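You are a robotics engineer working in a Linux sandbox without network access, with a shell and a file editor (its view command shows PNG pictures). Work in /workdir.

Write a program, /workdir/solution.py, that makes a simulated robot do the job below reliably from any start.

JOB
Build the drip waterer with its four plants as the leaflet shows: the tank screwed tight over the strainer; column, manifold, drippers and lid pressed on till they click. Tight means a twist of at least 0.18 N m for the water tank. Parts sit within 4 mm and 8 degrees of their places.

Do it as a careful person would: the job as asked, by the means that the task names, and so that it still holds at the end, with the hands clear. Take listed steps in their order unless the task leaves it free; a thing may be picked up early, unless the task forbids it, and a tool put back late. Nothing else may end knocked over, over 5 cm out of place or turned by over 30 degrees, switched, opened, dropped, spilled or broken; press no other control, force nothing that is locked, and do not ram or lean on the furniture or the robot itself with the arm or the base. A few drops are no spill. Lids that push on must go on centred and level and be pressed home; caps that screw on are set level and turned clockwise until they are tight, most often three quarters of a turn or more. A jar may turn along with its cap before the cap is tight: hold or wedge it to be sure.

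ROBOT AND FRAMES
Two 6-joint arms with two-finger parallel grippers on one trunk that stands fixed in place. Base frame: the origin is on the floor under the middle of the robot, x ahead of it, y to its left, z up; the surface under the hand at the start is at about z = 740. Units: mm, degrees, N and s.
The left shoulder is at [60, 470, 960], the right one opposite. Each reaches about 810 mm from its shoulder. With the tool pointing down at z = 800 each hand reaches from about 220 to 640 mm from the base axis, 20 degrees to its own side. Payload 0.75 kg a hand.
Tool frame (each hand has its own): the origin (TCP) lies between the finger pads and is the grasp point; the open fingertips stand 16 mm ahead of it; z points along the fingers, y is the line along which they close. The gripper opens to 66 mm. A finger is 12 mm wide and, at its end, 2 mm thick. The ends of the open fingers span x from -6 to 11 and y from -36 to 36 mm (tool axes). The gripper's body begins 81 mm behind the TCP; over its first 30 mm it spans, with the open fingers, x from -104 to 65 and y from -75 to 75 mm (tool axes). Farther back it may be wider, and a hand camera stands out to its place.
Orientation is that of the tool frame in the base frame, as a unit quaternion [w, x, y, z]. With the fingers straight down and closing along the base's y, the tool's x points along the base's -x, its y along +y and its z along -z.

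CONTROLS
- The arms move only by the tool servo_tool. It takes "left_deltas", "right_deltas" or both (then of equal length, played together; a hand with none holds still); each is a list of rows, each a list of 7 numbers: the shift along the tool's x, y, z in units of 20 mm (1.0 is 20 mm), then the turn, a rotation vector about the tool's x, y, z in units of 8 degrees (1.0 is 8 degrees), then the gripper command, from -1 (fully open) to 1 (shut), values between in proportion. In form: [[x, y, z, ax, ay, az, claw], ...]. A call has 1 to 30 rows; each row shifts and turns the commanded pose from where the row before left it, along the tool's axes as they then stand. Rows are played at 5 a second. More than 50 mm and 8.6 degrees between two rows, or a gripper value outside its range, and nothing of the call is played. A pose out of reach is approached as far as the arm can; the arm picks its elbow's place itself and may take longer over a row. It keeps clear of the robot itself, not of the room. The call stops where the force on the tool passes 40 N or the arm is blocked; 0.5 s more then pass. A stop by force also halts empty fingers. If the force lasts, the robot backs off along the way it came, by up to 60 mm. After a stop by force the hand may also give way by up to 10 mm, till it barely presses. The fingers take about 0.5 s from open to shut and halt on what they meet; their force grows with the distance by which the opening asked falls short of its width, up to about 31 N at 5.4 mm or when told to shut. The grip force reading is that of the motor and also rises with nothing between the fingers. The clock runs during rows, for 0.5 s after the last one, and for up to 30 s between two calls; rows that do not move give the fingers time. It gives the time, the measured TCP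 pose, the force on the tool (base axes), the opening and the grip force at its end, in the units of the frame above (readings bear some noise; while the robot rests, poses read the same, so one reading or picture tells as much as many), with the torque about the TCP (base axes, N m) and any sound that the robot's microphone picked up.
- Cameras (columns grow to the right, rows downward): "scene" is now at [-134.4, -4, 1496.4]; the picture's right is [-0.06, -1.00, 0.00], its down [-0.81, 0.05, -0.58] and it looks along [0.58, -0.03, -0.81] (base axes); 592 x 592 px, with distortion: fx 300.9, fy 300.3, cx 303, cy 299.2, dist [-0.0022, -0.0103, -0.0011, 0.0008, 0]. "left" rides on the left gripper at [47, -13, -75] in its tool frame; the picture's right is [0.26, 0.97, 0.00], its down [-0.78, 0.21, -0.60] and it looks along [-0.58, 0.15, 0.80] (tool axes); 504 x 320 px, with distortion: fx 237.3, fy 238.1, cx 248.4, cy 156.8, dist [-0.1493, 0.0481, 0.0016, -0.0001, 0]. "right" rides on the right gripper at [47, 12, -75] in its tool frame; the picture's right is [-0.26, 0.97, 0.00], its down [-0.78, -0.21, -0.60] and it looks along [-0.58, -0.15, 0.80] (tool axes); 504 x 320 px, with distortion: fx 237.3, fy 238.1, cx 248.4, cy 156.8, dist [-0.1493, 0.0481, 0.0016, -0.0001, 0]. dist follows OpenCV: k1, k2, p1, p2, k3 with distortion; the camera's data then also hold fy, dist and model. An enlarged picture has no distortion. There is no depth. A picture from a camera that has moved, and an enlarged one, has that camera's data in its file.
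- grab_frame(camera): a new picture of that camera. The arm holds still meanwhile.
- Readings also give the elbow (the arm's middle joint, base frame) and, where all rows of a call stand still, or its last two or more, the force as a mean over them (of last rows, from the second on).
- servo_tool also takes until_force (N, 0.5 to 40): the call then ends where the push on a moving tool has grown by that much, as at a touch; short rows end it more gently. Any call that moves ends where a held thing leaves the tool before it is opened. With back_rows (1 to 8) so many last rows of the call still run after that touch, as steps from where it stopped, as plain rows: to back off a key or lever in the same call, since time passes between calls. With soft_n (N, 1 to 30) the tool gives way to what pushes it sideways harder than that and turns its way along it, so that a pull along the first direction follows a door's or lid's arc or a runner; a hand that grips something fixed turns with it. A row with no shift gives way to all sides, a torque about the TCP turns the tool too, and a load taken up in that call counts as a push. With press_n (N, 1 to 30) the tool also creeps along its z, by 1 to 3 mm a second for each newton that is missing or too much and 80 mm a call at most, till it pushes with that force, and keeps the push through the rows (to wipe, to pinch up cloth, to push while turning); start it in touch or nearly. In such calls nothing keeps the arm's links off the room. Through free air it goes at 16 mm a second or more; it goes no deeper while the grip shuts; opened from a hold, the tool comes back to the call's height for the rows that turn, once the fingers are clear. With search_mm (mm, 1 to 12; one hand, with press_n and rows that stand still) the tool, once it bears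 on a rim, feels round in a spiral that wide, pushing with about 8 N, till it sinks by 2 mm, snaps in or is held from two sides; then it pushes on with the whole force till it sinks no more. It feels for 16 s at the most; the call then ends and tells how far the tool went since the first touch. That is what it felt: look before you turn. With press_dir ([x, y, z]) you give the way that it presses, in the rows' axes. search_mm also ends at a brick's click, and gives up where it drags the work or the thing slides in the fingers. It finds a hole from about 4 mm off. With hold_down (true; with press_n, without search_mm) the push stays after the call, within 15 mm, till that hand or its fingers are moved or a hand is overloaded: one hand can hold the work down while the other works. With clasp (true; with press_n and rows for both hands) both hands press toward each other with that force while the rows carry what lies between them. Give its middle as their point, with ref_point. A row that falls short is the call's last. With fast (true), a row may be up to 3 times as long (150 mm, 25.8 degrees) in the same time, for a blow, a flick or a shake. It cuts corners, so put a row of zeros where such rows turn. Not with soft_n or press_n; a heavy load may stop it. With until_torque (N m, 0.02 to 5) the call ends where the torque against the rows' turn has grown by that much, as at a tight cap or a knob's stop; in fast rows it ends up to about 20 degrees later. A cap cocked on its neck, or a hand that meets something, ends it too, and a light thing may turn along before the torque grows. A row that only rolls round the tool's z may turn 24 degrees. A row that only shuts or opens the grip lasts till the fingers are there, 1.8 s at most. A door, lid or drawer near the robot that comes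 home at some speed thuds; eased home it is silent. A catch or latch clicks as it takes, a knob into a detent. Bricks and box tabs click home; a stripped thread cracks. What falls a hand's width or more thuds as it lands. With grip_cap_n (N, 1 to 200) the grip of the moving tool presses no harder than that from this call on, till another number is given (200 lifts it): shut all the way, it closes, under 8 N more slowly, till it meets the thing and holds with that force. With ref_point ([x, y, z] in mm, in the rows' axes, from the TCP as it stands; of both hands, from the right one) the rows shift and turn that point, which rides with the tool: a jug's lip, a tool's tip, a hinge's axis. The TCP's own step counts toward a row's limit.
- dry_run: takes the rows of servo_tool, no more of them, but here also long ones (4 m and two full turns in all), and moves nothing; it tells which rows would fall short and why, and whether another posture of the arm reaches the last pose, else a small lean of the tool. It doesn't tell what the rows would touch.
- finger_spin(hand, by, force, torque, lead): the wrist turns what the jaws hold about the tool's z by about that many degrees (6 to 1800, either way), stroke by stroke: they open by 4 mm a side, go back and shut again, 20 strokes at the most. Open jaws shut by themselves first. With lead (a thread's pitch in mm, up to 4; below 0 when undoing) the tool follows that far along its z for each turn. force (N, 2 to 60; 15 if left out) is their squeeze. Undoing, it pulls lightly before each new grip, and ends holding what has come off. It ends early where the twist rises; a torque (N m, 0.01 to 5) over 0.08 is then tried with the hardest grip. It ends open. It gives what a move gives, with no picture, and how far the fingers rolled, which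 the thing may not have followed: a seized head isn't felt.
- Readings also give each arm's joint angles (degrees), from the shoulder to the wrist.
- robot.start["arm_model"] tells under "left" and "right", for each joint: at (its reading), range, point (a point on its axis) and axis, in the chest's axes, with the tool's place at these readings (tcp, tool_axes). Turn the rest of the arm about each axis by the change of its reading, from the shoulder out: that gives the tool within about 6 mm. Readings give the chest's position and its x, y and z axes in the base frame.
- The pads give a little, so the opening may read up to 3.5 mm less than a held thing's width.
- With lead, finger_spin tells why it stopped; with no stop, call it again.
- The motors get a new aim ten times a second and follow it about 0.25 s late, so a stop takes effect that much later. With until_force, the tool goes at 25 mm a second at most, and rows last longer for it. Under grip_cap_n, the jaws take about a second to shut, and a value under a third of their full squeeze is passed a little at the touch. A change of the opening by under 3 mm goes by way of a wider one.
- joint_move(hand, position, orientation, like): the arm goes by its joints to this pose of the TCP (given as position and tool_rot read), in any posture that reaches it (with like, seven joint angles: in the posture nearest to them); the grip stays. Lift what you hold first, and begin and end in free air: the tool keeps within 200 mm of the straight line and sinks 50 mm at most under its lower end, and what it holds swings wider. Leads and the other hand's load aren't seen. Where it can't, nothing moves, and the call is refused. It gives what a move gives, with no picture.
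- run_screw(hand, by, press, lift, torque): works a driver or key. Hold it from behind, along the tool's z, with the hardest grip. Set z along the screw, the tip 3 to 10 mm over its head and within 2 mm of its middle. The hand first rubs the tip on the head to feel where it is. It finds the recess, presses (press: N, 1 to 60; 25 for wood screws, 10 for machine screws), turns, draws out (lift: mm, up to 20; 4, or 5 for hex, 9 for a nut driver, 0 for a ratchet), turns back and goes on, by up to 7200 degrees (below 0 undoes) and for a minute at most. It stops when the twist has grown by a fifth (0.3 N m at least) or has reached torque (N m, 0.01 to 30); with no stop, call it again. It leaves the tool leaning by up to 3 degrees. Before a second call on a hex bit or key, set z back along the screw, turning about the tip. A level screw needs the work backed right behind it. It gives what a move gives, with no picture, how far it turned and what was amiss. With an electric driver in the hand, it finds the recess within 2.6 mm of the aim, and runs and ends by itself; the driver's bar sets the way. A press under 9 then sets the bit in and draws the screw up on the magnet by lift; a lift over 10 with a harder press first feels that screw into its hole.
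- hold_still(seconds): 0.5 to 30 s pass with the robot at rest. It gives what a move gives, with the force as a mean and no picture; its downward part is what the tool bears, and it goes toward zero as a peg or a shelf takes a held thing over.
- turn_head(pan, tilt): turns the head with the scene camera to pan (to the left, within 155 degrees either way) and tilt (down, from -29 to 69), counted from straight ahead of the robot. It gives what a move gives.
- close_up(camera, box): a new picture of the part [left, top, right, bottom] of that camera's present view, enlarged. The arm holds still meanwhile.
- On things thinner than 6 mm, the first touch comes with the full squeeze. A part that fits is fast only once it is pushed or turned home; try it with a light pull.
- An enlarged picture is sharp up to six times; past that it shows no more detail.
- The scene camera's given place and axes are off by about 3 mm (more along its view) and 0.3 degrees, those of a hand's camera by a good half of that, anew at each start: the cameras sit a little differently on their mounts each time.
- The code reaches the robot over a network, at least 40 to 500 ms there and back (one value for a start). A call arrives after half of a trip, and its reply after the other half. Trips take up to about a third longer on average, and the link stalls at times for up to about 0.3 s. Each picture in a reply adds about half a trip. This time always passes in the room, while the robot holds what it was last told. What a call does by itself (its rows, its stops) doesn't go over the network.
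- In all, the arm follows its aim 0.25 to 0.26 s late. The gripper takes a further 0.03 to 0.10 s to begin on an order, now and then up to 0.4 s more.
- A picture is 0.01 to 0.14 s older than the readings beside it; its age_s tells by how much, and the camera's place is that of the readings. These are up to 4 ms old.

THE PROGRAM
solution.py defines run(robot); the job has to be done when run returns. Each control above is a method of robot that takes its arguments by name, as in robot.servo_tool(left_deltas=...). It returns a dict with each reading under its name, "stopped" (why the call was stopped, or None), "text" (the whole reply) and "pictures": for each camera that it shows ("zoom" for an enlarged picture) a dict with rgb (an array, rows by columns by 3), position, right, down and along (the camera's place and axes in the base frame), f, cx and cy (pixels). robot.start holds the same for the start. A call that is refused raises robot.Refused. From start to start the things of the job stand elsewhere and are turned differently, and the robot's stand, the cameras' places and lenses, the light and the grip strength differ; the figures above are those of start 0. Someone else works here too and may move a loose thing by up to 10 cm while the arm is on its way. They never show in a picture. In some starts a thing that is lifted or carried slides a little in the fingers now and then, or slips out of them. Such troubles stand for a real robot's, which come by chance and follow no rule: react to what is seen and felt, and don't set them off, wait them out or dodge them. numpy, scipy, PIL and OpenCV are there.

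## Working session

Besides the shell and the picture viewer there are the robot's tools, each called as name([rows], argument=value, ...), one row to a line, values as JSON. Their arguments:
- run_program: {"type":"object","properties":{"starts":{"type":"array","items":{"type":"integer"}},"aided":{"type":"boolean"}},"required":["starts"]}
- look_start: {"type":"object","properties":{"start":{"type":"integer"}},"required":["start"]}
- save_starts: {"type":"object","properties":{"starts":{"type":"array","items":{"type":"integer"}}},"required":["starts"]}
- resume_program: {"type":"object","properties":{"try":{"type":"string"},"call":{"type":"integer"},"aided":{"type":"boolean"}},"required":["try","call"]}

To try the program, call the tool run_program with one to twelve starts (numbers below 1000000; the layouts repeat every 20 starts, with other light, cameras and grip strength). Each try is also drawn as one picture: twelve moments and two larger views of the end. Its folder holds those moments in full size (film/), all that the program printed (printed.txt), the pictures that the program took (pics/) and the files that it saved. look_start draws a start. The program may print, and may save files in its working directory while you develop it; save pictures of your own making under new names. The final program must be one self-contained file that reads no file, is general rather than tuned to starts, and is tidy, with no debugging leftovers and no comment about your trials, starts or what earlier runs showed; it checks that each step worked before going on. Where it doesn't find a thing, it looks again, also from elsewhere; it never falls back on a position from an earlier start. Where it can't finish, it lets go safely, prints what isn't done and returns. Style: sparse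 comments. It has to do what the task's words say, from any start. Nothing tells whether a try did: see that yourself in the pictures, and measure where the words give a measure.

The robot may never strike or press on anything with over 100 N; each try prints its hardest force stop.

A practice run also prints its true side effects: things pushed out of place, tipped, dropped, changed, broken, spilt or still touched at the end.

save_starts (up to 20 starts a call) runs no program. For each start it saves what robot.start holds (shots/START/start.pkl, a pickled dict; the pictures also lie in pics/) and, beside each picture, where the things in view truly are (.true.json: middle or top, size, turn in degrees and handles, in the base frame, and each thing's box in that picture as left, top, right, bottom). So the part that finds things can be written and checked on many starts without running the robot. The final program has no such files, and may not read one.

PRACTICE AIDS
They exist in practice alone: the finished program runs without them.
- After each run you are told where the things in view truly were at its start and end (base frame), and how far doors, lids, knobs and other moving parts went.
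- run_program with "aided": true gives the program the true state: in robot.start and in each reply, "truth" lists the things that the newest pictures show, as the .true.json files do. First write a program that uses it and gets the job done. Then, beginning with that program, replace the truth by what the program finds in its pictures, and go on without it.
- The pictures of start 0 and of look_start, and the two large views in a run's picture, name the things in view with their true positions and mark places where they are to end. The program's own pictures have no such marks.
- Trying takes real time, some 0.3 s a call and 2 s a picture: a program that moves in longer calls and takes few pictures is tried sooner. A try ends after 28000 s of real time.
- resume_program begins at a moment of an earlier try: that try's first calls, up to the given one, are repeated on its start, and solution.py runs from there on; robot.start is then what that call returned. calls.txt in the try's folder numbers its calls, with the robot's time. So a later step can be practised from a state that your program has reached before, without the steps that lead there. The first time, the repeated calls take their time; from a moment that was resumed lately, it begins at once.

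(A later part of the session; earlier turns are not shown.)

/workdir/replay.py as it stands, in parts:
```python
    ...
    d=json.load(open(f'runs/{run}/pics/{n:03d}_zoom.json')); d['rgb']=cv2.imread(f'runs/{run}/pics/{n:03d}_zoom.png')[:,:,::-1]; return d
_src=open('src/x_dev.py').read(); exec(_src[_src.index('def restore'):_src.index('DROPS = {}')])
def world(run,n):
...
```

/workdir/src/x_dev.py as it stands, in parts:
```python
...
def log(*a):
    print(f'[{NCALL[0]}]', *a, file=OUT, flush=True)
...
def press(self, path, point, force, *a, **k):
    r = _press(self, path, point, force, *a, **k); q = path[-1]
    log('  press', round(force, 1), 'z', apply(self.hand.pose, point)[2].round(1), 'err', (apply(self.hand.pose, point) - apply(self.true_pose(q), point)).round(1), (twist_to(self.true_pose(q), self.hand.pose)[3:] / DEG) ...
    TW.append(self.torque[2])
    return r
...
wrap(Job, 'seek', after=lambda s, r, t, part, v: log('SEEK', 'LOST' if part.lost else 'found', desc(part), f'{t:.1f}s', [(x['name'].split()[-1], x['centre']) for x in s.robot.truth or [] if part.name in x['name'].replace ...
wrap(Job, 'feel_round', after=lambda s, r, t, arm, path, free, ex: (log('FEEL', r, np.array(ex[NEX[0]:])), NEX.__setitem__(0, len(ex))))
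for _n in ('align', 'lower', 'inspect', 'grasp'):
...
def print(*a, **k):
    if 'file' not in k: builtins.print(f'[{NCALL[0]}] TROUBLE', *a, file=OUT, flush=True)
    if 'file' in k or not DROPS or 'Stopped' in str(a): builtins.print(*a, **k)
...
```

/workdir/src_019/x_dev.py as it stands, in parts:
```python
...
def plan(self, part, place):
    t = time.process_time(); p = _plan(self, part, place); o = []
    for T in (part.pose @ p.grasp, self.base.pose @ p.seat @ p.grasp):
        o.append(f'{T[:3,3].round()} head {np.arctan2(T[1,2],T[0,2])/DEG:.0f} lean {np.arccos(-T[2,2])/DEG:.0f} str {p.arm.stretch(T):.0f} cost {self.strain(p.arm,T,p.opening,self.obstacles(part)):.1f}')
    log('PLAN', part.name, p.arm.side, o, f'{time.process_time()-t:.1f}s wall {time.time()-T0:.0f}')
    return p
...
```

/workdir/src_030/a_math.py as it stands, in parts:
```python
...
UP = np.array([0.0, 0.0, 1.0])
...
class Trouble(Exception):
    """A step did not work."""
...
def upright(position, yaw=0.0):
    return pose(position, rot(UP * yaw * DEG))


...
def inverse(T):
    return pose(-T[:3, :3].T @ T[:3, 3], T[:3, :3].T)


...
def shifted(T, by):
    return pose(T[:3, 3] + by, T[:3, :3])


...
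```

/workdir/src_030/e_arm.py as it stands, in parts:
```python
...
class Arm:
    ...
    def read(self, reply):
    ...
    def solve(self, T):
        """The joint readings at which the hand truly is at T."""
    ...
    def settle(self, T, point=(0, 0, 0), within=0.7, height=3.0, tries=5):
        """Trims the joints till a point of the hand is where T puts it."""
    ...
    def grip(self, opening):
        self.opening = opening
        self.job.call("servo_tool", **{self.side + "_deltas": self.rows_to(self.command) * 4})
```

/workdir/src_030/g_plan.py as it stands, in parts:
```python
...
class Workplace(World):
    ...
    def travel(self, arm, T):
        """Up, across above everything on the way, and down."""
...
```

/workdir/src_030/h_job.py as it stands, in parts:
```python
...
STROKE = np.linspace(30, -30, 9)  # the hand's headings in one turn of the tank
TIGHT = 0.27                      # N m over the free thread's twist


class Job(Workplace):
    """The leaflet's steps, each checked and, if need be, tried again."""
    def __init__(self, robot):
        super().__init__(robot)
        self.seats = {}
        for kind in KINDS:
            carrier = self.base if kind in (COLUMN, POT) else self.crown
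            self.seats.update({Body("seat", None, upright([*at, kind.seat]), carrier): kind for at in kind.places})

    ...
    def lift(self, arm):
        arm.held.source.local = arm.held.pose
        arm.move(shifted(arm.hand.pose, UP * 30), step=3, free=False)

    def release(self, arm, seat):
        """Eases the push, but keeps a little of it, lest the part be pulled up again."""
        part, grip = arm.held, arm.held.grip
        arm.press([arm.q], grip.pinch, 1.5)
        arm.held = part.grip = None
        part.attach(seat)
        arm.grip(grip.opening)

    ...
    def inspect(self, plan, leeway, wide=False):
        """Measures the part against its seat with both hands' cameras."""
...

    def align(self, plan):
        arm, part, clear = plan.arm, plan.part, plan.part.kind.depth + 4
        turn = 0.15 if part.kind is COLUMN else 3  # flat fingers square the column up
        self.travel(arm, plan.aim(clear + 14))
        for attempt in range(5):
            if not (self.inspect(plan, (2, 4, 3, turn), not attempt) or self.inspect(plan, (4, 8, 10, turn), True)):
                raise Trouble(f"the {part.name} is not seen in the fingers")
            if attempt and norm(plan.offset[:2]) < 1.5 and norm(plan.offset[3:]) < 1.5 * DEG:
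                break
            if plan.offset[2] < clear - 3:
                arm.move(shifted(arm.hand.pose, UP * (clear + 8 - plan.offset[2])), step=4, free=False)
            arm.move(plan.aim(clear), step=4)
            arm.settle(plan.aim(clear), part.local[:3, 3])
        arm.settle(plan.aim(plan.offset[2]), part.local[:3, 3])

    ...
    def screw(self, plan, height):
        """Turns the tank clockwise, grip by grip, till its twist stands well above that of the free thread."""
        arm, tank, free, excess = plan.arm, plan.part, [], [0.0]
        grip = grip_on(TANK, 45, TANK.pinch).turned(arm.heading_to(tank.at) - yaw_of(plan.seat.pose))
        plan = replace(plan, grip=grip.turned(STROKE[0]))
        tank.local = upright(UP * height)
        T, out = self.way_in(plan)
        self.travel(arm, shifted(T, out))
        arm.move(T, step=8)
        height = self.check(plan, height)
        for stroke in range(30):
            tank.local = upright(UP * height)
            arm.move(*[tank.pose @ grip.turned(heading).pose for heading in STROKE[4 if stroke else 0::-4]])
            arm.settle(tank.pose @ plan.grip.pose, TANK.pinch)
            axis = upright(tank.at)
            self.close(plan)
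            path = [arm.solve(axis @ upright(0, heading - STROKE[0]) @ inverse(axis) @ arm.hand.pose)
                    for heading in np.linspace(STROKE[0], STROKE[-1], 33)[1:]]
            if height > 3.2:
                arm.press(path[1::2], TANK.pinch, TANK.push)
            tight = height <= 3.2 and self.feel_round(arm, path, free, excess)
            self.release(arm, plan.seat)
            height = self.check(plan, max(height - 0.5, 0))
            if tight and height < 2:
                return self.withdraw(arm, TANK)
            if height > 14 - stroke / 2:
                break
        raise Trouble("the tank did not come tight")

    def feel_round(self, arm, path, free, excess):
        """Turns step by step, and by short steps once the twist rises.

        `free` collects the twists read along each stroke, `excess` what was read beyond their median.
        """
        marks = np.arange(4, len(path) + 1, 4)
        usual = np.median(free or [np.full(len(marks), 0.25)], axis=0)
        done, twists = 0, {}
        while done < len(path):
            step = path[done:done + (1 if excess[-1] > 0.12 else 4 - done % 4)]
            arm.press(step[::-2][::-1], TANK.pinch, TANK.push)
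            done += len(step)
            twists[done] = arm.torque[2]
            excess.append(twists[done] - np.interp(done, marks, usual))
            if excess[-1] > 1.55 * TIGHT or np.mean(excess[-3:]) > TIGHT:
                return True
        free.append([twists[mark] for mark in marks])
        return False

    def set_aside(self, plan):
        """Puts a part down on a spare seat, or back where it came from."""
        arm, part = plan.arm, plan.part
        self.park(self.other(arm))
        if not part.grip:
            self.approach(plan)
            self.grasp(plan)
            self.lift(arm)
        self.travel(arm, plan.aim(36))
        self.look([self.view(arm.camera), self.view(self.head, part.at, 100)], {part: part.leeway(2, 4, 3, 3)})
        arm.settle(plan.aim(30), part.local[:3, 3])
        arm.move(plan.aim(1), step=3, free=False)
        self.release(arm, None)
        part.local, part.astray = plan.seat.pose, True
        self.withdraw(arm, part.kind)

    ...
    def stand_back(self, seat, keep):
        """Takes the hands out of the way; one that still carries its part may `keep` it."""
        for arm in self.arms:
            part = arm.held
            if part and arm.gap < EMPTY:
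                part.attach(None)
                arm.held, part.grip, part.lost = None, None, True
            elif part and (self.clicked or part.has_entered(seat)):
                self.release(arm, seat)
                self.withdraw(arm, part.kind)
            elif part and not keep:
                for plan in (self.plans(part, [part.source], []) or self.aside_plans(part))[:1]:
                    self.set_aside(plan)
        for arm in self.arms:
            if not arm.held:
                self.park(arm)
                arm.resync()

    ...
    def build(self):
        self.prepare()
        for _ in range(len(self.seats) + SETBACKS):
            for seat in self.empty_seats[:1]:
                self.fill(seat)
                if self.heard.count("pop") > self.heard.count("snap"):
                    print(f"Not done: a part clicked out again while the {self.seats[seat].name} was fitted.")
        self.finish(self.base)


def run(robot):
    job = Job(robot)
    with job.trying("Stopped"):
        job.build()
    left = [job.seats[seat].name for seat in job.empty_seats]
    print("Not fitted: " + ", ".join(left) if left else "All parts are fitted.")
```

```bash
cd /workdir && cat > /tmp/e1.py <<'E'
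s=open('src/h_job.py').read()
def rep(a,b):
    global s
    assert s.count(a)==1,a
    s=s.replace(a,b)
rep('''TIGHT = 0.27                      # N m over the free thread's twist

''','''TIGHT = 0.245                     # N m over the free thread's twist; much more would unseat the column
SEAL = 0.0216                     # N m by which the twist rises with each step of a stroke once the tank seals


def twist_reached(felt):
    """The present twist, from a ramp fitted to the noisy (step, twist) readings so far."""
    steps, twists = np.transpose(felt)
    levels = np.arange(0, 0.5, 0.002)
    ramps = np.maximum(levels[:, None] + SEAL * (steps - steps[-1]), 0)
    return levels[np.hypot(ramps - twists, 0.03).sum(1).argmin()]

''')
rep("arm, tank, free, excess = plan.arm, plan.part, [], [0.0]","arm, tank, free, felt = plan.arm, plan.part, [], [(0, 0.0)]")
rep('''            path = [arm.solve(axis @ upright(0, heading - STROKE[0]) @ inverse(axis) @ arm.hand.pose)
                    for heading in np.linspace(STROKE[0], STROKE[-1], 33)[1:]]
''','''            path = [arm.solve(axis @ upright(UP * turn / 50, turn) @ inverse(axis) @ arm.hand.pose)
                    for turn in np.linspace(0, STROKE[-1] - STROKE[0], 33)[1:]]
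''')
rep("self.feel_round(arm, path, free, excess)","self.feel_round(arm, path, free, felt)")
a=s.index("    def feel_round("); b=s.index("    def set_aside(")
s=s[:a]+'''    def feel_round(self, arm, path, free, felt):
        """Turns by four steps at a time, and by single steps once the twist rises.

        `free` collects the twists read along each stroke, `felt` what was read beyond their median.
        """
        marks = np.arange(4, len(path) + 1, 4)
        usual = np.median(free or [np.full(len(marks), 0.25)], axis=0)
        done, twists = 0, {}
        while done < len(path):
            steps = path[done:done + (1 if twist_reached(felt) > TIGHT / 2 else 4 - done % 4)]
            arm.press(steps[::-2][::-1], TANK.pinch, TANK.push)
            done += len(steps)
            twists[done] = arm.torque[2]
            felt.append((felt[-1][0] + len(steps), twists[done] - np.interp(done, marks, usual)))
            latest = [twist for _, twist in felt[-3:]]
            if latest[-1] > 1.7 * TIGHT or (twist_reached(felt) > TIGHT and np.median(latest) > 0.8 * TIGHT):
                return True
        free.append([twists[mark] for mark in marks])
        return False

'''+s[b:]
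open('src/h_job.py','w').write(s)
d=open('src/x_dev.py').read()
d=d.replace("np.array(ex[NEX[0]:])), NEX","np.array(ex[NEX[0]:])[:, 1], 'level', twist_reached(ex)), NEX")
open('src/x_dev.py','w').write(d)
E
python /tmp/e1.py && grep -n "def upright" -A4 src/a_math.py && grep -n "feel_round" src/x_dev.py && cat runs/031_start47/printed.txt && cat src/g_plan.py | head -150
```

```text
54:def upright(position, yaw=0.0):
55-    return pose(position, rot(UP * yaw * DEG))
56-
57-
58-def tipped(yaw, tilt):
93:wrap(Job, 'feel_round', after=lambda s, r, t, arm, path, free, ex: (log('FEEL', r, np.array(ex[NEX[0]:])[:, 1], 'level', twist_reached(ex)), NEX.__setitem__(0, len(ex))))
pot: the pot is not seen in the fingers
pot: the pot is not seen in the fingers
pot: the left arm was stopped: stopped in row 11 (left hand): the held thing left the tool; the commanded pose is now the measured one
dripper: the dripper is not home
All parts are fitted.
# ---------------------------------------------------------------- planning

@dataclass
class Grip:
    pose: np.ndarray     # the hand in the part's frame
    pinch: tuple
    width: float
    cost: float
    askew: float         # by so many degrees the closing fingers turn the part

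    @property
    def opening(self):
        return min(self.width + 14 + abs(self.askew) / 3, OPEN)

    @property
    def taking(self):
        return self.pose @ upright(0, self.askew)

    def turned(self, heading):
        return replace(self, pose=upright(0, heading) @ self.pose)


def grip_on(kind, lean, pinch, roll=0, shift=0, askew=0):
    """The fingers on a part's sides or, rolled a quarter turn, on its ends."""
    axes = leaning(0, lean) @ rot(UP * roll * DEG)
    height, width, cost = (kind.top / 2, kind.top, 4) if roll % 180 else (kind.grip + shift, kind.width, 0)
    cost += (pinch != kind.pinch) + abs(askew) / 12
    return Grip(pose(UP * height - axes @ pinch, axes), pinch, width, cost, askew)


def odd_grips(kind, leans, *variants):
    """Grips for a part that has fallen; a thin one is also taken by the very fingertips."""
    pinches = [kind.pinch] + [(3, 0, min(20 - kind.width / 2, 13))] * (kind.width < 25)
    grips = [grip_on(kind, *way) for way in product(leans, pinches, *variants)]
    return [grip for grip in grips if hand_shape("left", round(grip.width + 3))
            .distance(apply(inverse(grip.pose), kind.shape.cloud)).min() > 0]


@dataclass
class Plan:
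    cost: float
    part: Part
    arm: Arm
    grip: Grip
    seat: Body

    @property
    def offset(self):
        return twist_to(self.seat.pose, self.part.pose)

    def aim(self, height):
        """The hand's pose that holds the part this far over its seat."""
        return shifted(self.seat.pose, UP * height) @ inverse(self.part.local)


def facing(arm, target, distance, lean, aside=0):
    """The pose in which a hand's camera has the target before it."""
    axes = leaning(arm.heading_to(target) + aside, lean)
    return pose(target - axes @ apply(arm.camera.local, [0, -0.1 * distance, distance]), axes)


class Workplace(World):
    """Ways for the hands among the things, and the search for lost parts."""

    def other(self, arm):
        return self.arms[arm is self.arms[0]]

    def obstacles(self, without=None):
        return np.concatenate([apply(b.pose, b.shape.cloud) for b in self.things if b is not without])

    def strain(self, arm, T, opening, obstacles):
        """How awkward a hand's pose is: stretched, near a straight wrist, close to things, or tried before."""
        stretch, hand = arm.stretch(T), hand_shape(arm.side, round(opening))
        on_deck = (apply(T, rectangle(-81, (85, 75), (-20, 0)))[:, ::2] < DECK).all(1).any()
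        if on_deck or not 170 < stretch < REACH or apply(T, hand.vertices())[:, 2].min() < TABLE:
            return np.inf
        points = apply(inverse(T), obstacles)
        points = points[(abs(points[:, 0]) < 120) & (abs(points[:, 1]) < 90)]
        cost = max(stretch - 510, 260 - stretch, 0) ** 2 / 2000
        cost += 1.5 * sum(norm(apply(T, arm.wrist) - place) < 50 for place in self.tried)
        for front, back, least, wanted in ((20, 0, -0.5, 2), (0, -20, 0.5, 4), (-20, -60, 1.5, 7), (-60, -240, 3, 14)):
            room = hand.distance(points[(points[:, 2] < front) & (points[:, 2] >= back)]).min(initial=wanted)
            if room < least:
                return np.inf
            cost += 4 * ((wanted - room) / (wanted - least)) ** 2
        try:
            q = np.array([arm.solve(shifted(T, UP * z)) for z in (0, 35, max(940 - T[2, 3], 50))]) / DEG
        except Trouble:
            return np.inf
        bend, swing = q[:2, 4].min(), np.ptp(q[:2, 3])
        spare = np.minimum(q - arm.limits[0] / DEG, arm.limits[1] / DEG - q).min(0)
        roll = spare[[3, 5]].min()
        if bend < 12 or roll < 8 or spare.min() < 0 or np.ptp(q[:, 5]) > 170:
            return np.inf
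        cost += (max(24 - bend, 0) ** 2 + max(28 - roll, 0) ** 2) / 80 + max(4 - spare[1], 0) ** 2 / 5
        return cost + (swing / 20) ** 2 + (q[0, 4] / 70) ** 2

    def plans(self, part, seats, grips, start=None):
        """Ways to take a part to one of the seats, from where it is or from `start`; the easiest first."""
        kind, obstacles, found = part.kind, self.obstacles(part), []

        def strains(arm, body, hand, opening):
            costs = [(h, self.strain(arm, body.pose @ upright(0, h) @ hand, opening, obstacles))
                     for h in range(0, 360, {COLUMN: 90, POT: 5}.get(kind, 10))]
            return [(h, cost) for h, cost in costs if cost < np.inf]

        held = [(arm, replace(part.grip, pose=inverse(part.local)))
                for arm in self.arms if arm.held is part and not start]
        for arm, grip in held or product(self.arms, grips):
            picks = [(0, 0)] if held else strains(arm, start or part, grip.taking, grip.opening)
            for seat in seats if picks else []:
                period = 360 if part.has_entered(seat) else 90 if kind.square else 5
                puts = strains(arm, seat, grip.pose, grip.opening)
                ways = [(pick + put, a, b - a) for a, pick in picks for b, put in puts if (b - a) % period == 0]
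                if ways:
                    cost, heading, turn = min(ways)
                    goal = Body("seat", None, upright(0, turn), seat)
                    found.append(Plan(cost + grip.cost, part, arm, grip.turned(heading), goal))
        return sorted(found, key=lambda plan: plan.cost)

    def direct_plan(self, part, seat, start=None):
        kind = part.kind
        found = self.plans(part, [seat], [grip_on(kind, lean, kind.pinch) for lean in kind.leans], start)
        if not found or found[0].cost > 7:
            found += self.plans(part, [seat], odd_grips(kind, range(30, 91, 10), (0, 180)), start)
        return min(found, key=lambda plan: plan.cost, default=None)

    def spare_seats(self, part):
        """Poses in which a part can be put down: far left, in front of the base, or on the parts' board."""
        kind, points = part.kind, self.obstacles(part)
        grid = np.mgrid[-1:1:11j, -1:1:11j, 0:1].reshape(3, -1).T
        areas = [grid * [70, 45, 0] + [470, 475, TABLE], grid * [10, 60, 0] + [360, 0, TABLE],
                 apply(self.boards[1].pose, grid * 85 + UP * BOARD)]
        rests = [upright(0)] * kind.stands
        if kind not in (MANIFOLD, LID):
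            rests += [tipped(yaw, 90) @ upright(-UP * kind.top / 2) for yaw in range(0, 360, 90)]
        for spots in areas:
            room = KDTree(points[points[:, 2] > spots[0, 2] + 2, :2]).query(spots[:, :2])[0]
            reach = np.min([np.linalg.norm((spots - arm.shoulder)[:, :2], axis=1) for arm in self.arms], axis=0)
            best = np.argmax(room.clip(0, 95) - abs(reach - 420) / 4)
            for rest in rests:
                corners = apply(rest, kind.shape.vertices())
                if room[best] > np.linalg.norm(corners[:, :2], axis=1).max() + 8:
                    yield Body("spare", None, shifted(rest, spots[best] - UP * corners[:, 2].min()))

    def aside_plans(self, part):
        """For each spare seat, the easiest way to put the part there."""
        slack = [(-34, -17, 0, 10), (-45, -30, -15, 0, 15, 30, 45)] if part.kind is COLUMN else []
        grips = odd_grips(part.kind, range(0, 181, 15), (0, 180), *slack)
        if part.kind in (DRIPPER, STRAINER):
```

```bash
cd /workdir && cat > /tmp/e2.py <<'E'
s=open('src/h_job.py').read()
def rep(a,b):
    global s
    assert s.count(a)==1,a
    s=s.replace(a,b)
rep("        self.seats = {}\n","        self.seats, self.faults = {}, []\n")
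rep('''                    print(f"Not done: a part clicked out again while the {self.seats[seat].name} was fitted.")''',
    '''                    self.faults.append(f"a part clicked out again while the {self.seats[seat].name} was fitted")''')
rep('''    left = [job.seats[seat].name for seat in job.empty_seats]
    print("Not fitted: " + ", ".join(left) if left else "All parts are fitted.")''',
'''    faults = job.faults + [f"{job.seats[seat].name} not fitted" for seat in job.empty_seats]
    print("Not done: " + ", ".join(faults) if faults else "All parts are fitted.")''')
open('src/h_job.py','w').write(s)
E
python /tmp/e2.py && python build.py m9.py; grep -n "joint_move" runs/031_start47/calls.txt | head -20; python - <<'E'
import glob,json,numpy as np
calls=[l.split() for l in open('/workdir/runs/031_start47/calls.txt')]
pics=sorted(glob.glob('/workdir/runs/031_start47/pics/*.png'))
pics=[p for p in pics if not p.split('/')[-1].startswith('000')]
pc=[c for c in calls if c[3] in('close_up','grab_frame')]
print(len(pics),len(pc))
jm=[int(c[0]) for c in calls if c[3]=='joint_move'][2]
print([(c[0],p.split('/')[-1]) for c,p in zip(pc,pics) if jm-14<int(c[0])<jm+30])
E
```

```text
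2:2 5.5 s joint_move
4:4 10.2 s joint_move
92:92 200.7 s joint_move
106:106 225.7 s joint_move
113:113 241.4 s joint_move
116:116 251.1 s joint_move
118:118 256.4 s joint_move
124:124 297.7 s joint_move
126:126 303.8 s joint_move
374:374 786.8 s joint_move
376:376 794.1 s joint_move
771:771 1530.6 s joint_move
773:773 1537.3 s joint_move
252 252
[('80', '102_zoom.png'), ('85', '108_zoom.png'), ('86', '109_zoom.png'), ('87', '110_zoom.png'), ('88', '111_zoom.png'), ('89', '112_zoom.png'), ('90', '113_zoom.png'), ('93', '117_zoom.png'), ('94', '118_zoom.png'), ('95', '119_zoom.png'), ('99', '124_zoom.png'), ('100', '125_zoom.png'), ('101', '126_zoom.png'), ('102', '127_zoom.png'), ('103', '128_zoom.png'), ('104', '129_zoom.png'), ('107', '133_zoom.png'), ('108', '134_zoom.png'), ('109', '135_zoom.png'), ('119', '147_zoom.png'), ('120', '148_zoom.png'), ('121', '149_zoom.png')]
```

```bash
cd /workdir && python - <<'E'
import cv2,numpy as np
o=[]
for n in (102,108,109,110,124,125,126,133,147):
    im=cv2.imread(f'runs/031_start47/pics/{n}_zoom.png')
    if im.shape[0]<400: im=im[::-1,::-1]
    else: im=cv2.resize(im,(319,319))
    im=np.pad(im,((0,320-im.shape[0]),(0,504-im.shape[1]),(0,0))); im=(255*(im/255)**.7).astype('uint8')
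    cv2.putText(im,str(n),(5,20),0,.7,(0,0,255),2); o.append(im)
cv2.imwrite('/tmp/m.png',np.vstack([np.hstack(o[i:i+3]) for i in (0,3,6)]))
E
```

```text
(no output)
```

View /tmp/m.png

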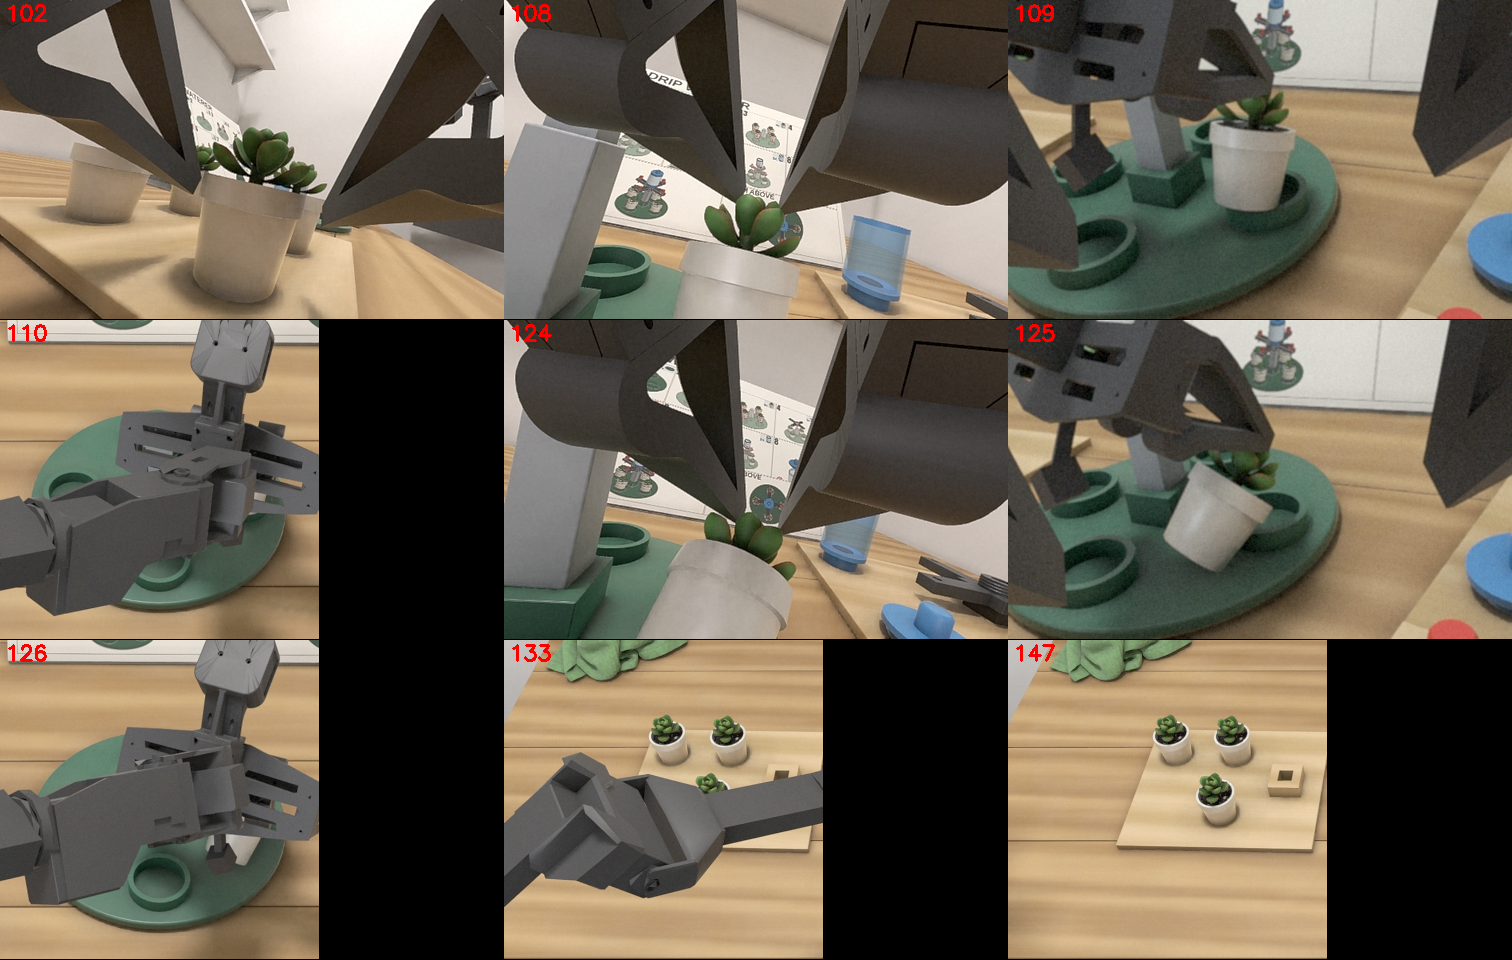

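```bash
cd /workdir && sed -n 1,135p src/f_world.py; sed -n 150,200p src/g_plan.py; grep -n "^COLUMN\|^POT\|^MANIFOLD\|^DRIPPER\|^STRAINER\|^TANK\|^LID\|^class Kind" -A3 src/c_parts.py | cut -c1-130
```

```text
# ------------------------------------------------------------------- world

WORKTOP = np.array([[280.0, -640.0], [770.0, 600.0]])


def best_apart(found, least, apart):
    """Of rows of score, spot and more, the `more` of the best ones that lie apart."""
    kept = []
    for score, spot, *more in sorted(found, key=lambda row: -row[0]):
        if score > least and all(norm(spot - other) > apart for other, _ in kept):
            kept.append((spot, more))
    return [more for _, more in kept]


class Part(Body):
    def __init__(self, kind, local=None):
        super().__init__(kind.name, kind.shape, local)
        self.kind, self.grip, self.source = kind, None, Body("source")
        self.lost, self.astray, self.home = local is None, False, False

    def leeway(self, shift, height, tilt, turn):
        """Covariance of its twist about its grip; a round part's turn about its own axis is left alone."""
        to_parent = np.eye(3) if self.parent is None else self.parent.pose[:3, :3].T
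        axes = self.local[:3, :3]
        frame = np.block([[to_parent, np.cross(self.kind.grip * axes[:, 2], axes.T).T], [np.zeros((3, 3)), axes]])
        return frame @ spread(shift, shift, height, tilt, tilt, turn * self.kind.square) @ frame.T

    def has_entered(self, seat):
        T = inverse(seat.pose) @ self.pose
        return norm(T[:2, 3]) < 4.5 and -12 < T[2, 3] < self.kind.depth - 3 and tilt_of(T) < 10


class World:
    """The robot, and what its cameras have shown of the things on the table."""

    def __init__(self, robot):
        self.robot, self.heard = robot, ""
        self.arms = [Arm(self, side) for side in ("left", "right")]
        self.lenses = {name: (p["f"], np.array([p["cx"], p["cy"]]), np.array(np.shape(p["rgb"])[1::-1]))
                       for name, p in robot.start["pictures"].items()}
        self.head = Body("scene")
        self.base = Body("base", base_shape())
        self.crown = Body("crown", parent=self.base)  # all that the column carries
        self.boards, self.parts = [], []
        self.tried = []  # wrist places that the present step has used

    @property
    def known(self):
        return [part for part in self.parts if not part.lost]

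    @property
    def loose(self):
        return [part for part in self.known if not (part.home or part.grip)]

    @property
    def things(self):
        return [self.base] + self.boards + self.known

    def call(self, control, **arguments):
        reply = getattr(self.robot, control)(**arguments)
        for arm in self.arms:
            arm.read(reply)
        self.heard += "".join(line for line in reply["text"].lower().splitlines() if "heard" in line)
        return reply

    def view(self, camera, centre=None, radius=None):
        f, principal, size = self.lenses[camera.name]
        middle = half = size / 2
        if centre is not None:
            p = apply(inverse(camera.pose), centre)
            scale = f / max(p[2], 1)
            half = half * min(scale * radius / half[1], 1)
            middle = np.clip(principal + scale * p[:2], half, size - half)
        box = [int(round(c)) for c in np.r_[middle - half, middle + half]]
        limbs = [body for arm in self.arms for body in [arm.hand] + arm.links]
        return View(camera, self.robot.close_up(camera=camera.name, box=box)["pictures"]["zoom"], limbs)

    def turn_head(self, pan, tilt):
        self.call("turn_head", pan=pan, tilt=tilt)
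        self.call("hold_still", seconds=0.5)
        self.head.local = camera_pose(self.robot.grab_frame(camera="scene")["pictures"]["scene"])

    def fit(self, views, free, bodies=None, search=True):
        return Fit([(view, bodies or self.things) for view in views], free, self.things, search)

    def look(self, views, free):
        """Fits the free things and the hands whose cameras took the views."""
        priors = {arm: arm.uncertainty() for arm in self.arms if any(v.camera is arm.camera for v in views)}
        fit = self.fit(views, {**free, **{arm.hand: prior for arm, prior in priors.items()}})
        for arm, prior in priors.items():
            if all(fit.support(view=v)[0] > 0.35 for v in views if v.camera is arm.camera):
                arm.learn(prior, fit.covariance(arm.hand))
            arm.hand.local = arm.true_pose(arm.q)
        return fit

    def overview(self):
        return [self.view(self.head, [495, y, TABLE + 20], 200) for y in (330, -20, -370)]

    def candidates(self, views, shape, rests, count, apart):
        """The likeliest poses of a shape; `rests` are poses at x = y = 0 in which it could lie."""
        found = []
        for view in views:
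            middle = view.on_level(view.size / 2, TABLE) * [1, 1, 0]
            spots = middle + np.mgrid[-250:300:2.5, -240:240:2.5, 0:1].reshape(3, -1).T
            spots = spots[((spots[:, :2] > WORKTOP[0]) & (spots[:, :2] < WORKTOP[1])).all(1)]
            scores = np.array([view.scan(shape, shifted(rest, middle), spots - middle) for rest in rests])
            for _ in range(count if scores.size else 0):
                rest, spot = np.unravel_index(scores.argmax(), scores.shape)
                found.append((scores[rest, spot], spots[spot], shifted(rests[rest], spots[spot]), view))
                scores[:, np.linalg.norm(spots - spots[spot], axis=1) < apart] = 0
        return best_apart(found, 0.25, apart)[:count]

    def detect(self, views, shape, height, count, square, yaw=0):
        """Poses of up to `count` things of this shape that stand on the table or a board."""
        reach = np.linalg.norm(shape.vertices()[:, :2], axis=1).max()
        yaws = yaw + np.arange(-45, 45, 6 if reach > 40 else 18) if square else [0]
        found = []
        for T, view in self.candidates(views, shape, [upright(UP * (TABLE + height), a) for a in yaws], count + 2, 12):
            body = Body("", shape, T)
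            fit = Fit([(view, [body])], {body: spread(2, 2, 0, 0, 0, 5 * square)}, search=square)
            found.append((fit.support()[0], body.at, body.pose))
        return [T for T, in best_apart(found, 0.3, 1.8 * reach)[:count]]

    def survey(self):
        """Finds the base, the parts and their boards, and levels the head camera by them."""
        for pan, tilt in ((0, 47), (8, 53), (-6, 42)):
            self.turn_head(pan, tilt)
            views = self.overview()
            bases = self.detect(views, self.base.shape, 0, 1, True)
            self.parts = []
            for kind in KINDS:
                poses = self.detect(views, kind.shape, kind.stored, len(kind.places), kind.square)
                self.parts += [Part(kind, T) for T, _ in zip_longest(poses, kind.places)]
            if bases and self.loose == self.parts:
                break
        if part.kind in (DRIPPER, STRAINER):
            grips += odd_grips(part.kind, [90], (90, 270))
        best = {}
        for plan in self.plans(part, list(self.spare_seats(part)), grips):
            best.setdefault(plan.seat.parent, plan)
        return sorted(best.values(), key=lambda plan: plan.cost + tilt_of(plan.seat.pose) / 20)

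    def travel(self, arm, T):
        """Up, across above everything on the way, and down."""
        here = arm.hand.pose
        load = arm.hand.shape.vertices()
        if arm.held:
            load = np.r_[load, apply(arm.held.local, arm.held.shape.vertices())]
        hang = max(-(load @ arm.true_pose(q)[2, :3]).min() for q in [arm.q] + arm.path_through([T]))
        points, way = self.obstacles(arm.held) - here[:3, 3] * [1, 1, 0], (T - here)[:2, 3]
        along = np.clip(points[:, :2] @ way / max(way @ way, 1), 0, 1)
        near = np.linalg.norm(points[:, :2] - along[:, None] * way, axis=1) < 125
        unseen = max(part.kind.top * part.lost for part in self.parts)
        height = points[near, 2].max(initial=TABLE) + unseen + hang + 18
        raised = [shifted(P, UP * (height - P[2, 3])) for P in (here, T) if P[2, 3] < height - 2]
        arm.move(*map(arm.within_reach, raised), T)

    def park(self, arm):
        if norm(arm.hand.at - arm.parked[:3, 3]) > 25:
            self.travel(arm, arm.parked)

    def peer(self, target, unlike=(0, 0, 0)):
        """A hand camera's view of the target, if possible across the direction `unlike`."""
        obstacles, options = self.obstacles(), []
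        for arm, distance, lean, aside in product(self.arms, (210, 270, 350), (-15, 0, 20, 35), (-40, 0, 40)):
            T = facing(arm, target, distance, lean, aside)
            eye = apply(T, arm.camera.local[:3, 3])
            hidden = any(body.hides(eye, [target])[0] for body in self.things)
            cost = distance / 40 + lean / 20 + 30 * max(unit(target - eye) @ unlike - 0.8, 0) + 6 * hidden
            options.append((cost + self.strain(arm, T, OPEN, obstacles), arm, T))
        _, arm, T = min(options, key=lambda o: o[0])
        self.tried.append(apply(T, arm.wrist))
        self.park(self.other(arm))
        arm.opening = OPEN
        self.travel(arm, T)
        view = self.view(arm.camera, target, 120)
        self.look([view], {})
        return view.freeze()

    def sightings(self, kind, views):
        """The spots at which the views most likely show an unknown part, each with its view."""
        rests = [shifted(T, UP * (TABLE + BOARD - apply(T, kind.shape.vertices())[:, 2].min()))
                 for T in kind.attitudes({MANIFOLD: [0], LID: [0, 135], POT: [0, 80]}.get(kind, [0, 90]))]
        for view, known in product(views, self.known):
            view.blank(known)
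        found = []
82:class Kind:
83-    """Sizes are in the part's own frame, whose origin is the middle of its foot."""
84-
85-    name: str
--
120:COLUMN = Kind("column", column_shape(), MIDDLE, 16, 10.8, 18, 22, 62, PADS, FLAT, 92, 23, True)
121:POT = Kind("pot", pot_shape(), compass(70), 12, BOARD, 12, 46, 37, (4, 0, 9), FLAT, 68, 3)
122:MANIFOLD = Kind("manifold", manifold_shape(), MIDDLE, 95.7, BOARD, 12, 30, 34, TIPS, STEEP, 38, 23, True)
123:DRIPPER = Kind("dripper", dripper_shape(), compass(70), 96.4, 10.9, 26, 14.4, 34, TIPS, STEEP, 42, 18)
124:STRAINER = Kind("strainer", strainer_shape(), MIDDLE, 118.2, 20.4, 17, 11.4, 27.5, TIPS, STEEP, 36, 5)
125:TANK = Kind("tank", tank_shape(), MIDDLE, 122.5, BOARD, 31, 53, 50, PADS, FLAT, 80, 3)
126:LID = Kind("lid", lid_shape(), MIDDLE, 193.8, BOARD, 9, 17, 21, TIPS, STEEP, 28, 23)
127-KINDS = (COLUMN, POT, MANIFOLD, DRIPPER, STRAINER, TANK, LID)
128-BOARDS = (
129-    (pot_board_shape(), [(COLUMN, (0, -75))] + [(POT, (x, y)) for x in (-50, 50) for y in (0, 80)]),
```

```bash
cd /workdir && cat > /tmp/e3.py <<'E'
s=open('src/h_job.py').read()
def rep(a,b):
    global s
    assert s.count(a)==1,a
    s=s.replace(a,b)
rep('''        arm.held.source.local = arm.held.pose
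        arm.move(shifted(arm.hand.pose, UP * 30), step=3, free=False)
''','''        part = arm.held
        part.source.local = part.pose
        arm.move(shifted(arm.hand.pose, UP * 30), step=3, free=False)
        if arm.gap < part.grip.width - 6:
            self.release(arm, None)
            part.local, part.lost = part.source.pose, True
            raise Trouble(f"the fingers slid off the {part.name}")
''')
rep('''    def align(self, plan):
        arm, part, clear = plan.arm, plan.part, plan.part.kind.depth + 4
        turn = 0.15 if part.kind is COLUMN else 3  # flat fingers square the column up
        self.travel(arm, plan.aim(clear + 14))
        for attempt in range(5):
            if not (self.inspect(plan, (2, 4, 3, turn), not attempt) or self.inspect(plan, (4, 8, 10, turn), True)):
                raise Trouble(f"the {part.name} is not seen in the fingers")
''','''    def measure_held(self, plan, wide):
        """Finds the part where the fingers took it, or else as far down as it may have slid."""
        part, taken = plan.part, plan.part.local
        turn = 0.15 if part.kind is COLUMN else 3  # flat fingers square the column up
        if self.inspect(plan, (2, 4, 3, turn), wide):
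            return
        for slide in np.arange(0, part.kind.top - part.kind.grip, 12):
            part.local = taken @ upright(-UP * slide)
            if self.inspect(plan, (4, 8, 10, turn), True):
                return
        part.local = taken
        raise Trouble(f"the {part.name} is not seen in the fingers")

    def align(self, plan):
        arm, part, clear = plan.arm, plan.part, plan.part.kind.depth + 4
        self.travel(arm, plan.aim(clear + 14))
        for attempt in range(5):
            self.measure_held(plan, wide=not attempt)
''')
open('src/h_job.py','w').write(s)
E
python /tmp/e3.py && cat > m14.py <<'E'
NPOT = [0]
_lift = Job.lift
def lift(self, arm):
    p = arm.held
    if p.kind is POT and not getattr(p, 'slid', False):
        p.slid = True; NPOT[0] += 1; up = RNG[0].uniform(17, 24)
        p.source.local = p.pose; T = arm.hand.pose
        arm.grip(60); arm.move(shifted(T, UP * up), step=4); arm.settle(shifted(T, UP * up), height=1); arm.grip(0); log('SLID', up, arm.gap)
        if NPOT[0] > 1:
            arm.move(shifted(T, UP * 30), step=3, free=False); return
        move = arm.move; arm.move = lambda P, **k: (delattr(arm, 'move'), move(shifted(T, UP * 30), **k))
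        p.local = inverse(arm.hand.pose) @ p.source.pose
    return _lift(self, arm)
Job.lift = lift
_fill = Job.fill
def fill(self, seat):
    if self.seats[seat] is MANIFOLD: raise Trouble('enough')
    return _fill(self, seat)
Job.fill = fill
E
python build.py m14.py && grep -n "def misses" -A8 src/d_vision.py && grep -n "local" src/d_vision.py | head -20
```

```text
292:    def misses(self, body, least=0.32):
293-        """Whether the views should show the body, and do not."""
294-        share, count = self.support(body)
295-        return count > 20 and share < least
296-
297-    def covariance(self, body):
298-        k = 6 * self.free.index(body)
299-        return self.posterior[k:k + 6, k:k + 6]
300-
6:    def __init__(self, name, shape=None, local=None, parent=None):
8:        self.local = np.eye(4) if local is None else local
12:        return self.local if self.parent is None else self.parent.pose @ self.local
20:        self.parent, self.local = parent, T if parent is None else inverse(parent.pose) @ T
213:        self.origin = [b.local.copy() for b in self.free]
229:            body.local = nudged(T, twist)
```

run_program(starts=[27,36], aided=true)

```text
start 27: the program ran to its end; ended at 424 s after 241 calls; force stops 0; side effects: none; picture: runs/040_start27/film.png
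truly, at the start (base frame, mm): potted jade plant middle [480.0, 346.0, 783.0], turned -91.0 degrees; potted jade plant middle [478.0, 266.0, 783.0], turned -91.0 degrees; potted jade plant middle [580.0, 344.0, 783.0], turned -91.0 degrees; potted jade plant middle [578.0, 264.0, 783.0], turned -91.0 degrees; yellow strainer middle [387.0, -404.0, 778.0], turned -101.0 degrees; square column middle [526.0, 190.0, 797.0], turned -91.0 degrees; cross manifold middle [551.0, -374.0, 768.0], turned -101.0 degrees; red dripper middle [425.0, -207.0, 772.0], turned -101.0 degrees; red dripper middle [416.0, -256.0, 772.0], turned -101.0 degrees; red dripper middle [406.0, -305.0, 772.0], turned -101.0 degrees; red dripper middle [397.0, -354.0, 772.0], turned -101.0 degrees; water tank middle [632.0, -247.0, 789.0], turned -101.0 degrees; tank lid middle [514.0, -224.0, 763.0], turned -101.0 degrees; waterer parts board middle [514.0, -326.0, 758.0], turned -101.0 degrees; waterer base middle [525.0, -15.0, 757.0], turned -90.0 degrees; waterer pot board middle [528.0, 265.0, 754.0], turned -91.0 degrees
truly, at the end (base frame, mm): potted jade plant middle [525.0, -85.0, 786.0], turned -36.0 degrees; potted jade plant middle [595.0, -15.0, 786.0], turned -86.0 degrees; potted jade plant middle [455.0, -15.0, 786.0], turned -123.0 degrees; potted jade plant middle [525.0, 54.0, 786.0], turned -176.0 degrees; yellow strainer middle [387.0, -404.0, 778.0], turned -101.0 degrees; square column middle [525.0, -15.0, 802.0], turned 178.0 degrees; cross manifold middle [551.0, -374.0, 768.0], turned -101.0 degrees; red dripper middle [425.0, -207.0, 772.0], turned -101.0 degrees; red dripper middle [416.0, -256.0, 772.0], turned -101.0 degrees; red dripper middle [406.0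, -305.0, 772.0], turned -101.0 degrees; red dripper middle [397.0, -354.0, 772.0], turned -101.0 degrees; water tank middle [632.0, -247.0, 789.0], turned -101.0 degrees; tank lid middle [514.0, -224.0, 763.0], turned -101.0 degrees; waterer base middle [525.0, -15.0, 757.0], turned -90.0 degrees; waterer pot board middle [528.0, 265.0, 754.0], turned -91.0 degrees; waterer parts board middle [514.0, -326.0, 758.0], turned -101.0 degrees
Stopped enough

start 36: the program ran to its end; ended at 504 s after 272 calls; force stops 0; side effects: none; picture: runs/040_start36/film.png
truly, at the start (base frame, mm): potted jade plant middle [473.0, 347.0, 783.0], turned -90.0 degrees; potted jade plant middle [472.0, 267.0, 783.0], turned -90.0 degrees; potted jade plant middle [573.0, 346.0, 783.0], turned -90.0 degrees; potted jade plant middle [572.0, 266.0, 783.0], turned -90.0 degrees; yellow strainer middle [382.0, -449.0, 778.0], turned -93.0 degrees; square column middle [522.0, 192.0, 797.0], turned -90.0 degrees; cross manifold middle [540.0, -398.0, 768.0], turned -93.0 degrees; red dripper middle [393.0, -250.0, 772.0], turned -93.0 degrees; red dripper middle [391.0, -299.0, 772.0], turned -93.0 degrees; red dripper middle [388.0, -349.0, 772.0], turned -93.0 degrees; red dripper middle [385.0, -399.0, 772.0], turned -93.0 degrees; water tank middle [603.0, -261.0, 789.0], turned -93.0 degrees; tank lid middle [483.0, -255.0, 763.0], turned -93.0 degrees; waterer parts board middle [498.0, -356.0, 758.0], turned -93.0 degrees; waterer base middle [525.0, -15.0, 757.0], turned -90.0 degrees; waterer pot board middle [522.0, 267.0, 754.0], turned -90.0 degrees
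truly, at the end (base frame, mm): potted jade plant middle [525.0, -86.0, 786.0], turned -31.0 degrees; potted jade plant middle [595.0, -17.0, 786.0], turned -174.0 degrees; potted jade plant middle [455.0, -15.0, 786.0], turned -51.0 degrees; potted jade plant middle [525.0, 54.0, 786.0], turned -94.0 degrees; yellow strainer middle [382.0, -449.0, 778.0], turned -93.0 degrees; square column middle [525.0, -15.0, 802.0], turned 179.0 degrees; cross manifold middle [540.0, -398.0, 768.0], turned -93.0 degrees; red dripper middle [393.0, -250.0, 772.0], turned -93.0 degrees; red dripper middle [391.0, -299.0, 772.0], turned -93.0 degrees; red dripper middle [388.0, -349.0, 772.0], turned -93.0 degrees; red dripper middle [385.0, -399.0, 772.0], turned -93.0 degrees; water tank middle [603.0, -261.0, 789.0], turned -93.0 degrees; tank lid middle [483.0, -255.0, 763.0], turned -93.0 degrees; waterer base middle [525.0, -15.0, 757.0], turned -90.0 degrees; waterer pot board middle [522.0, 267.0, 754.0], turned -90.0 degrees; waterer leaflet middle [825.0, -96.0, 873.0], turned -92.0 degrees
pot: the fingers slid off the pot
pot: the pot or a part beside it is not where it was
Stopped enough
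```

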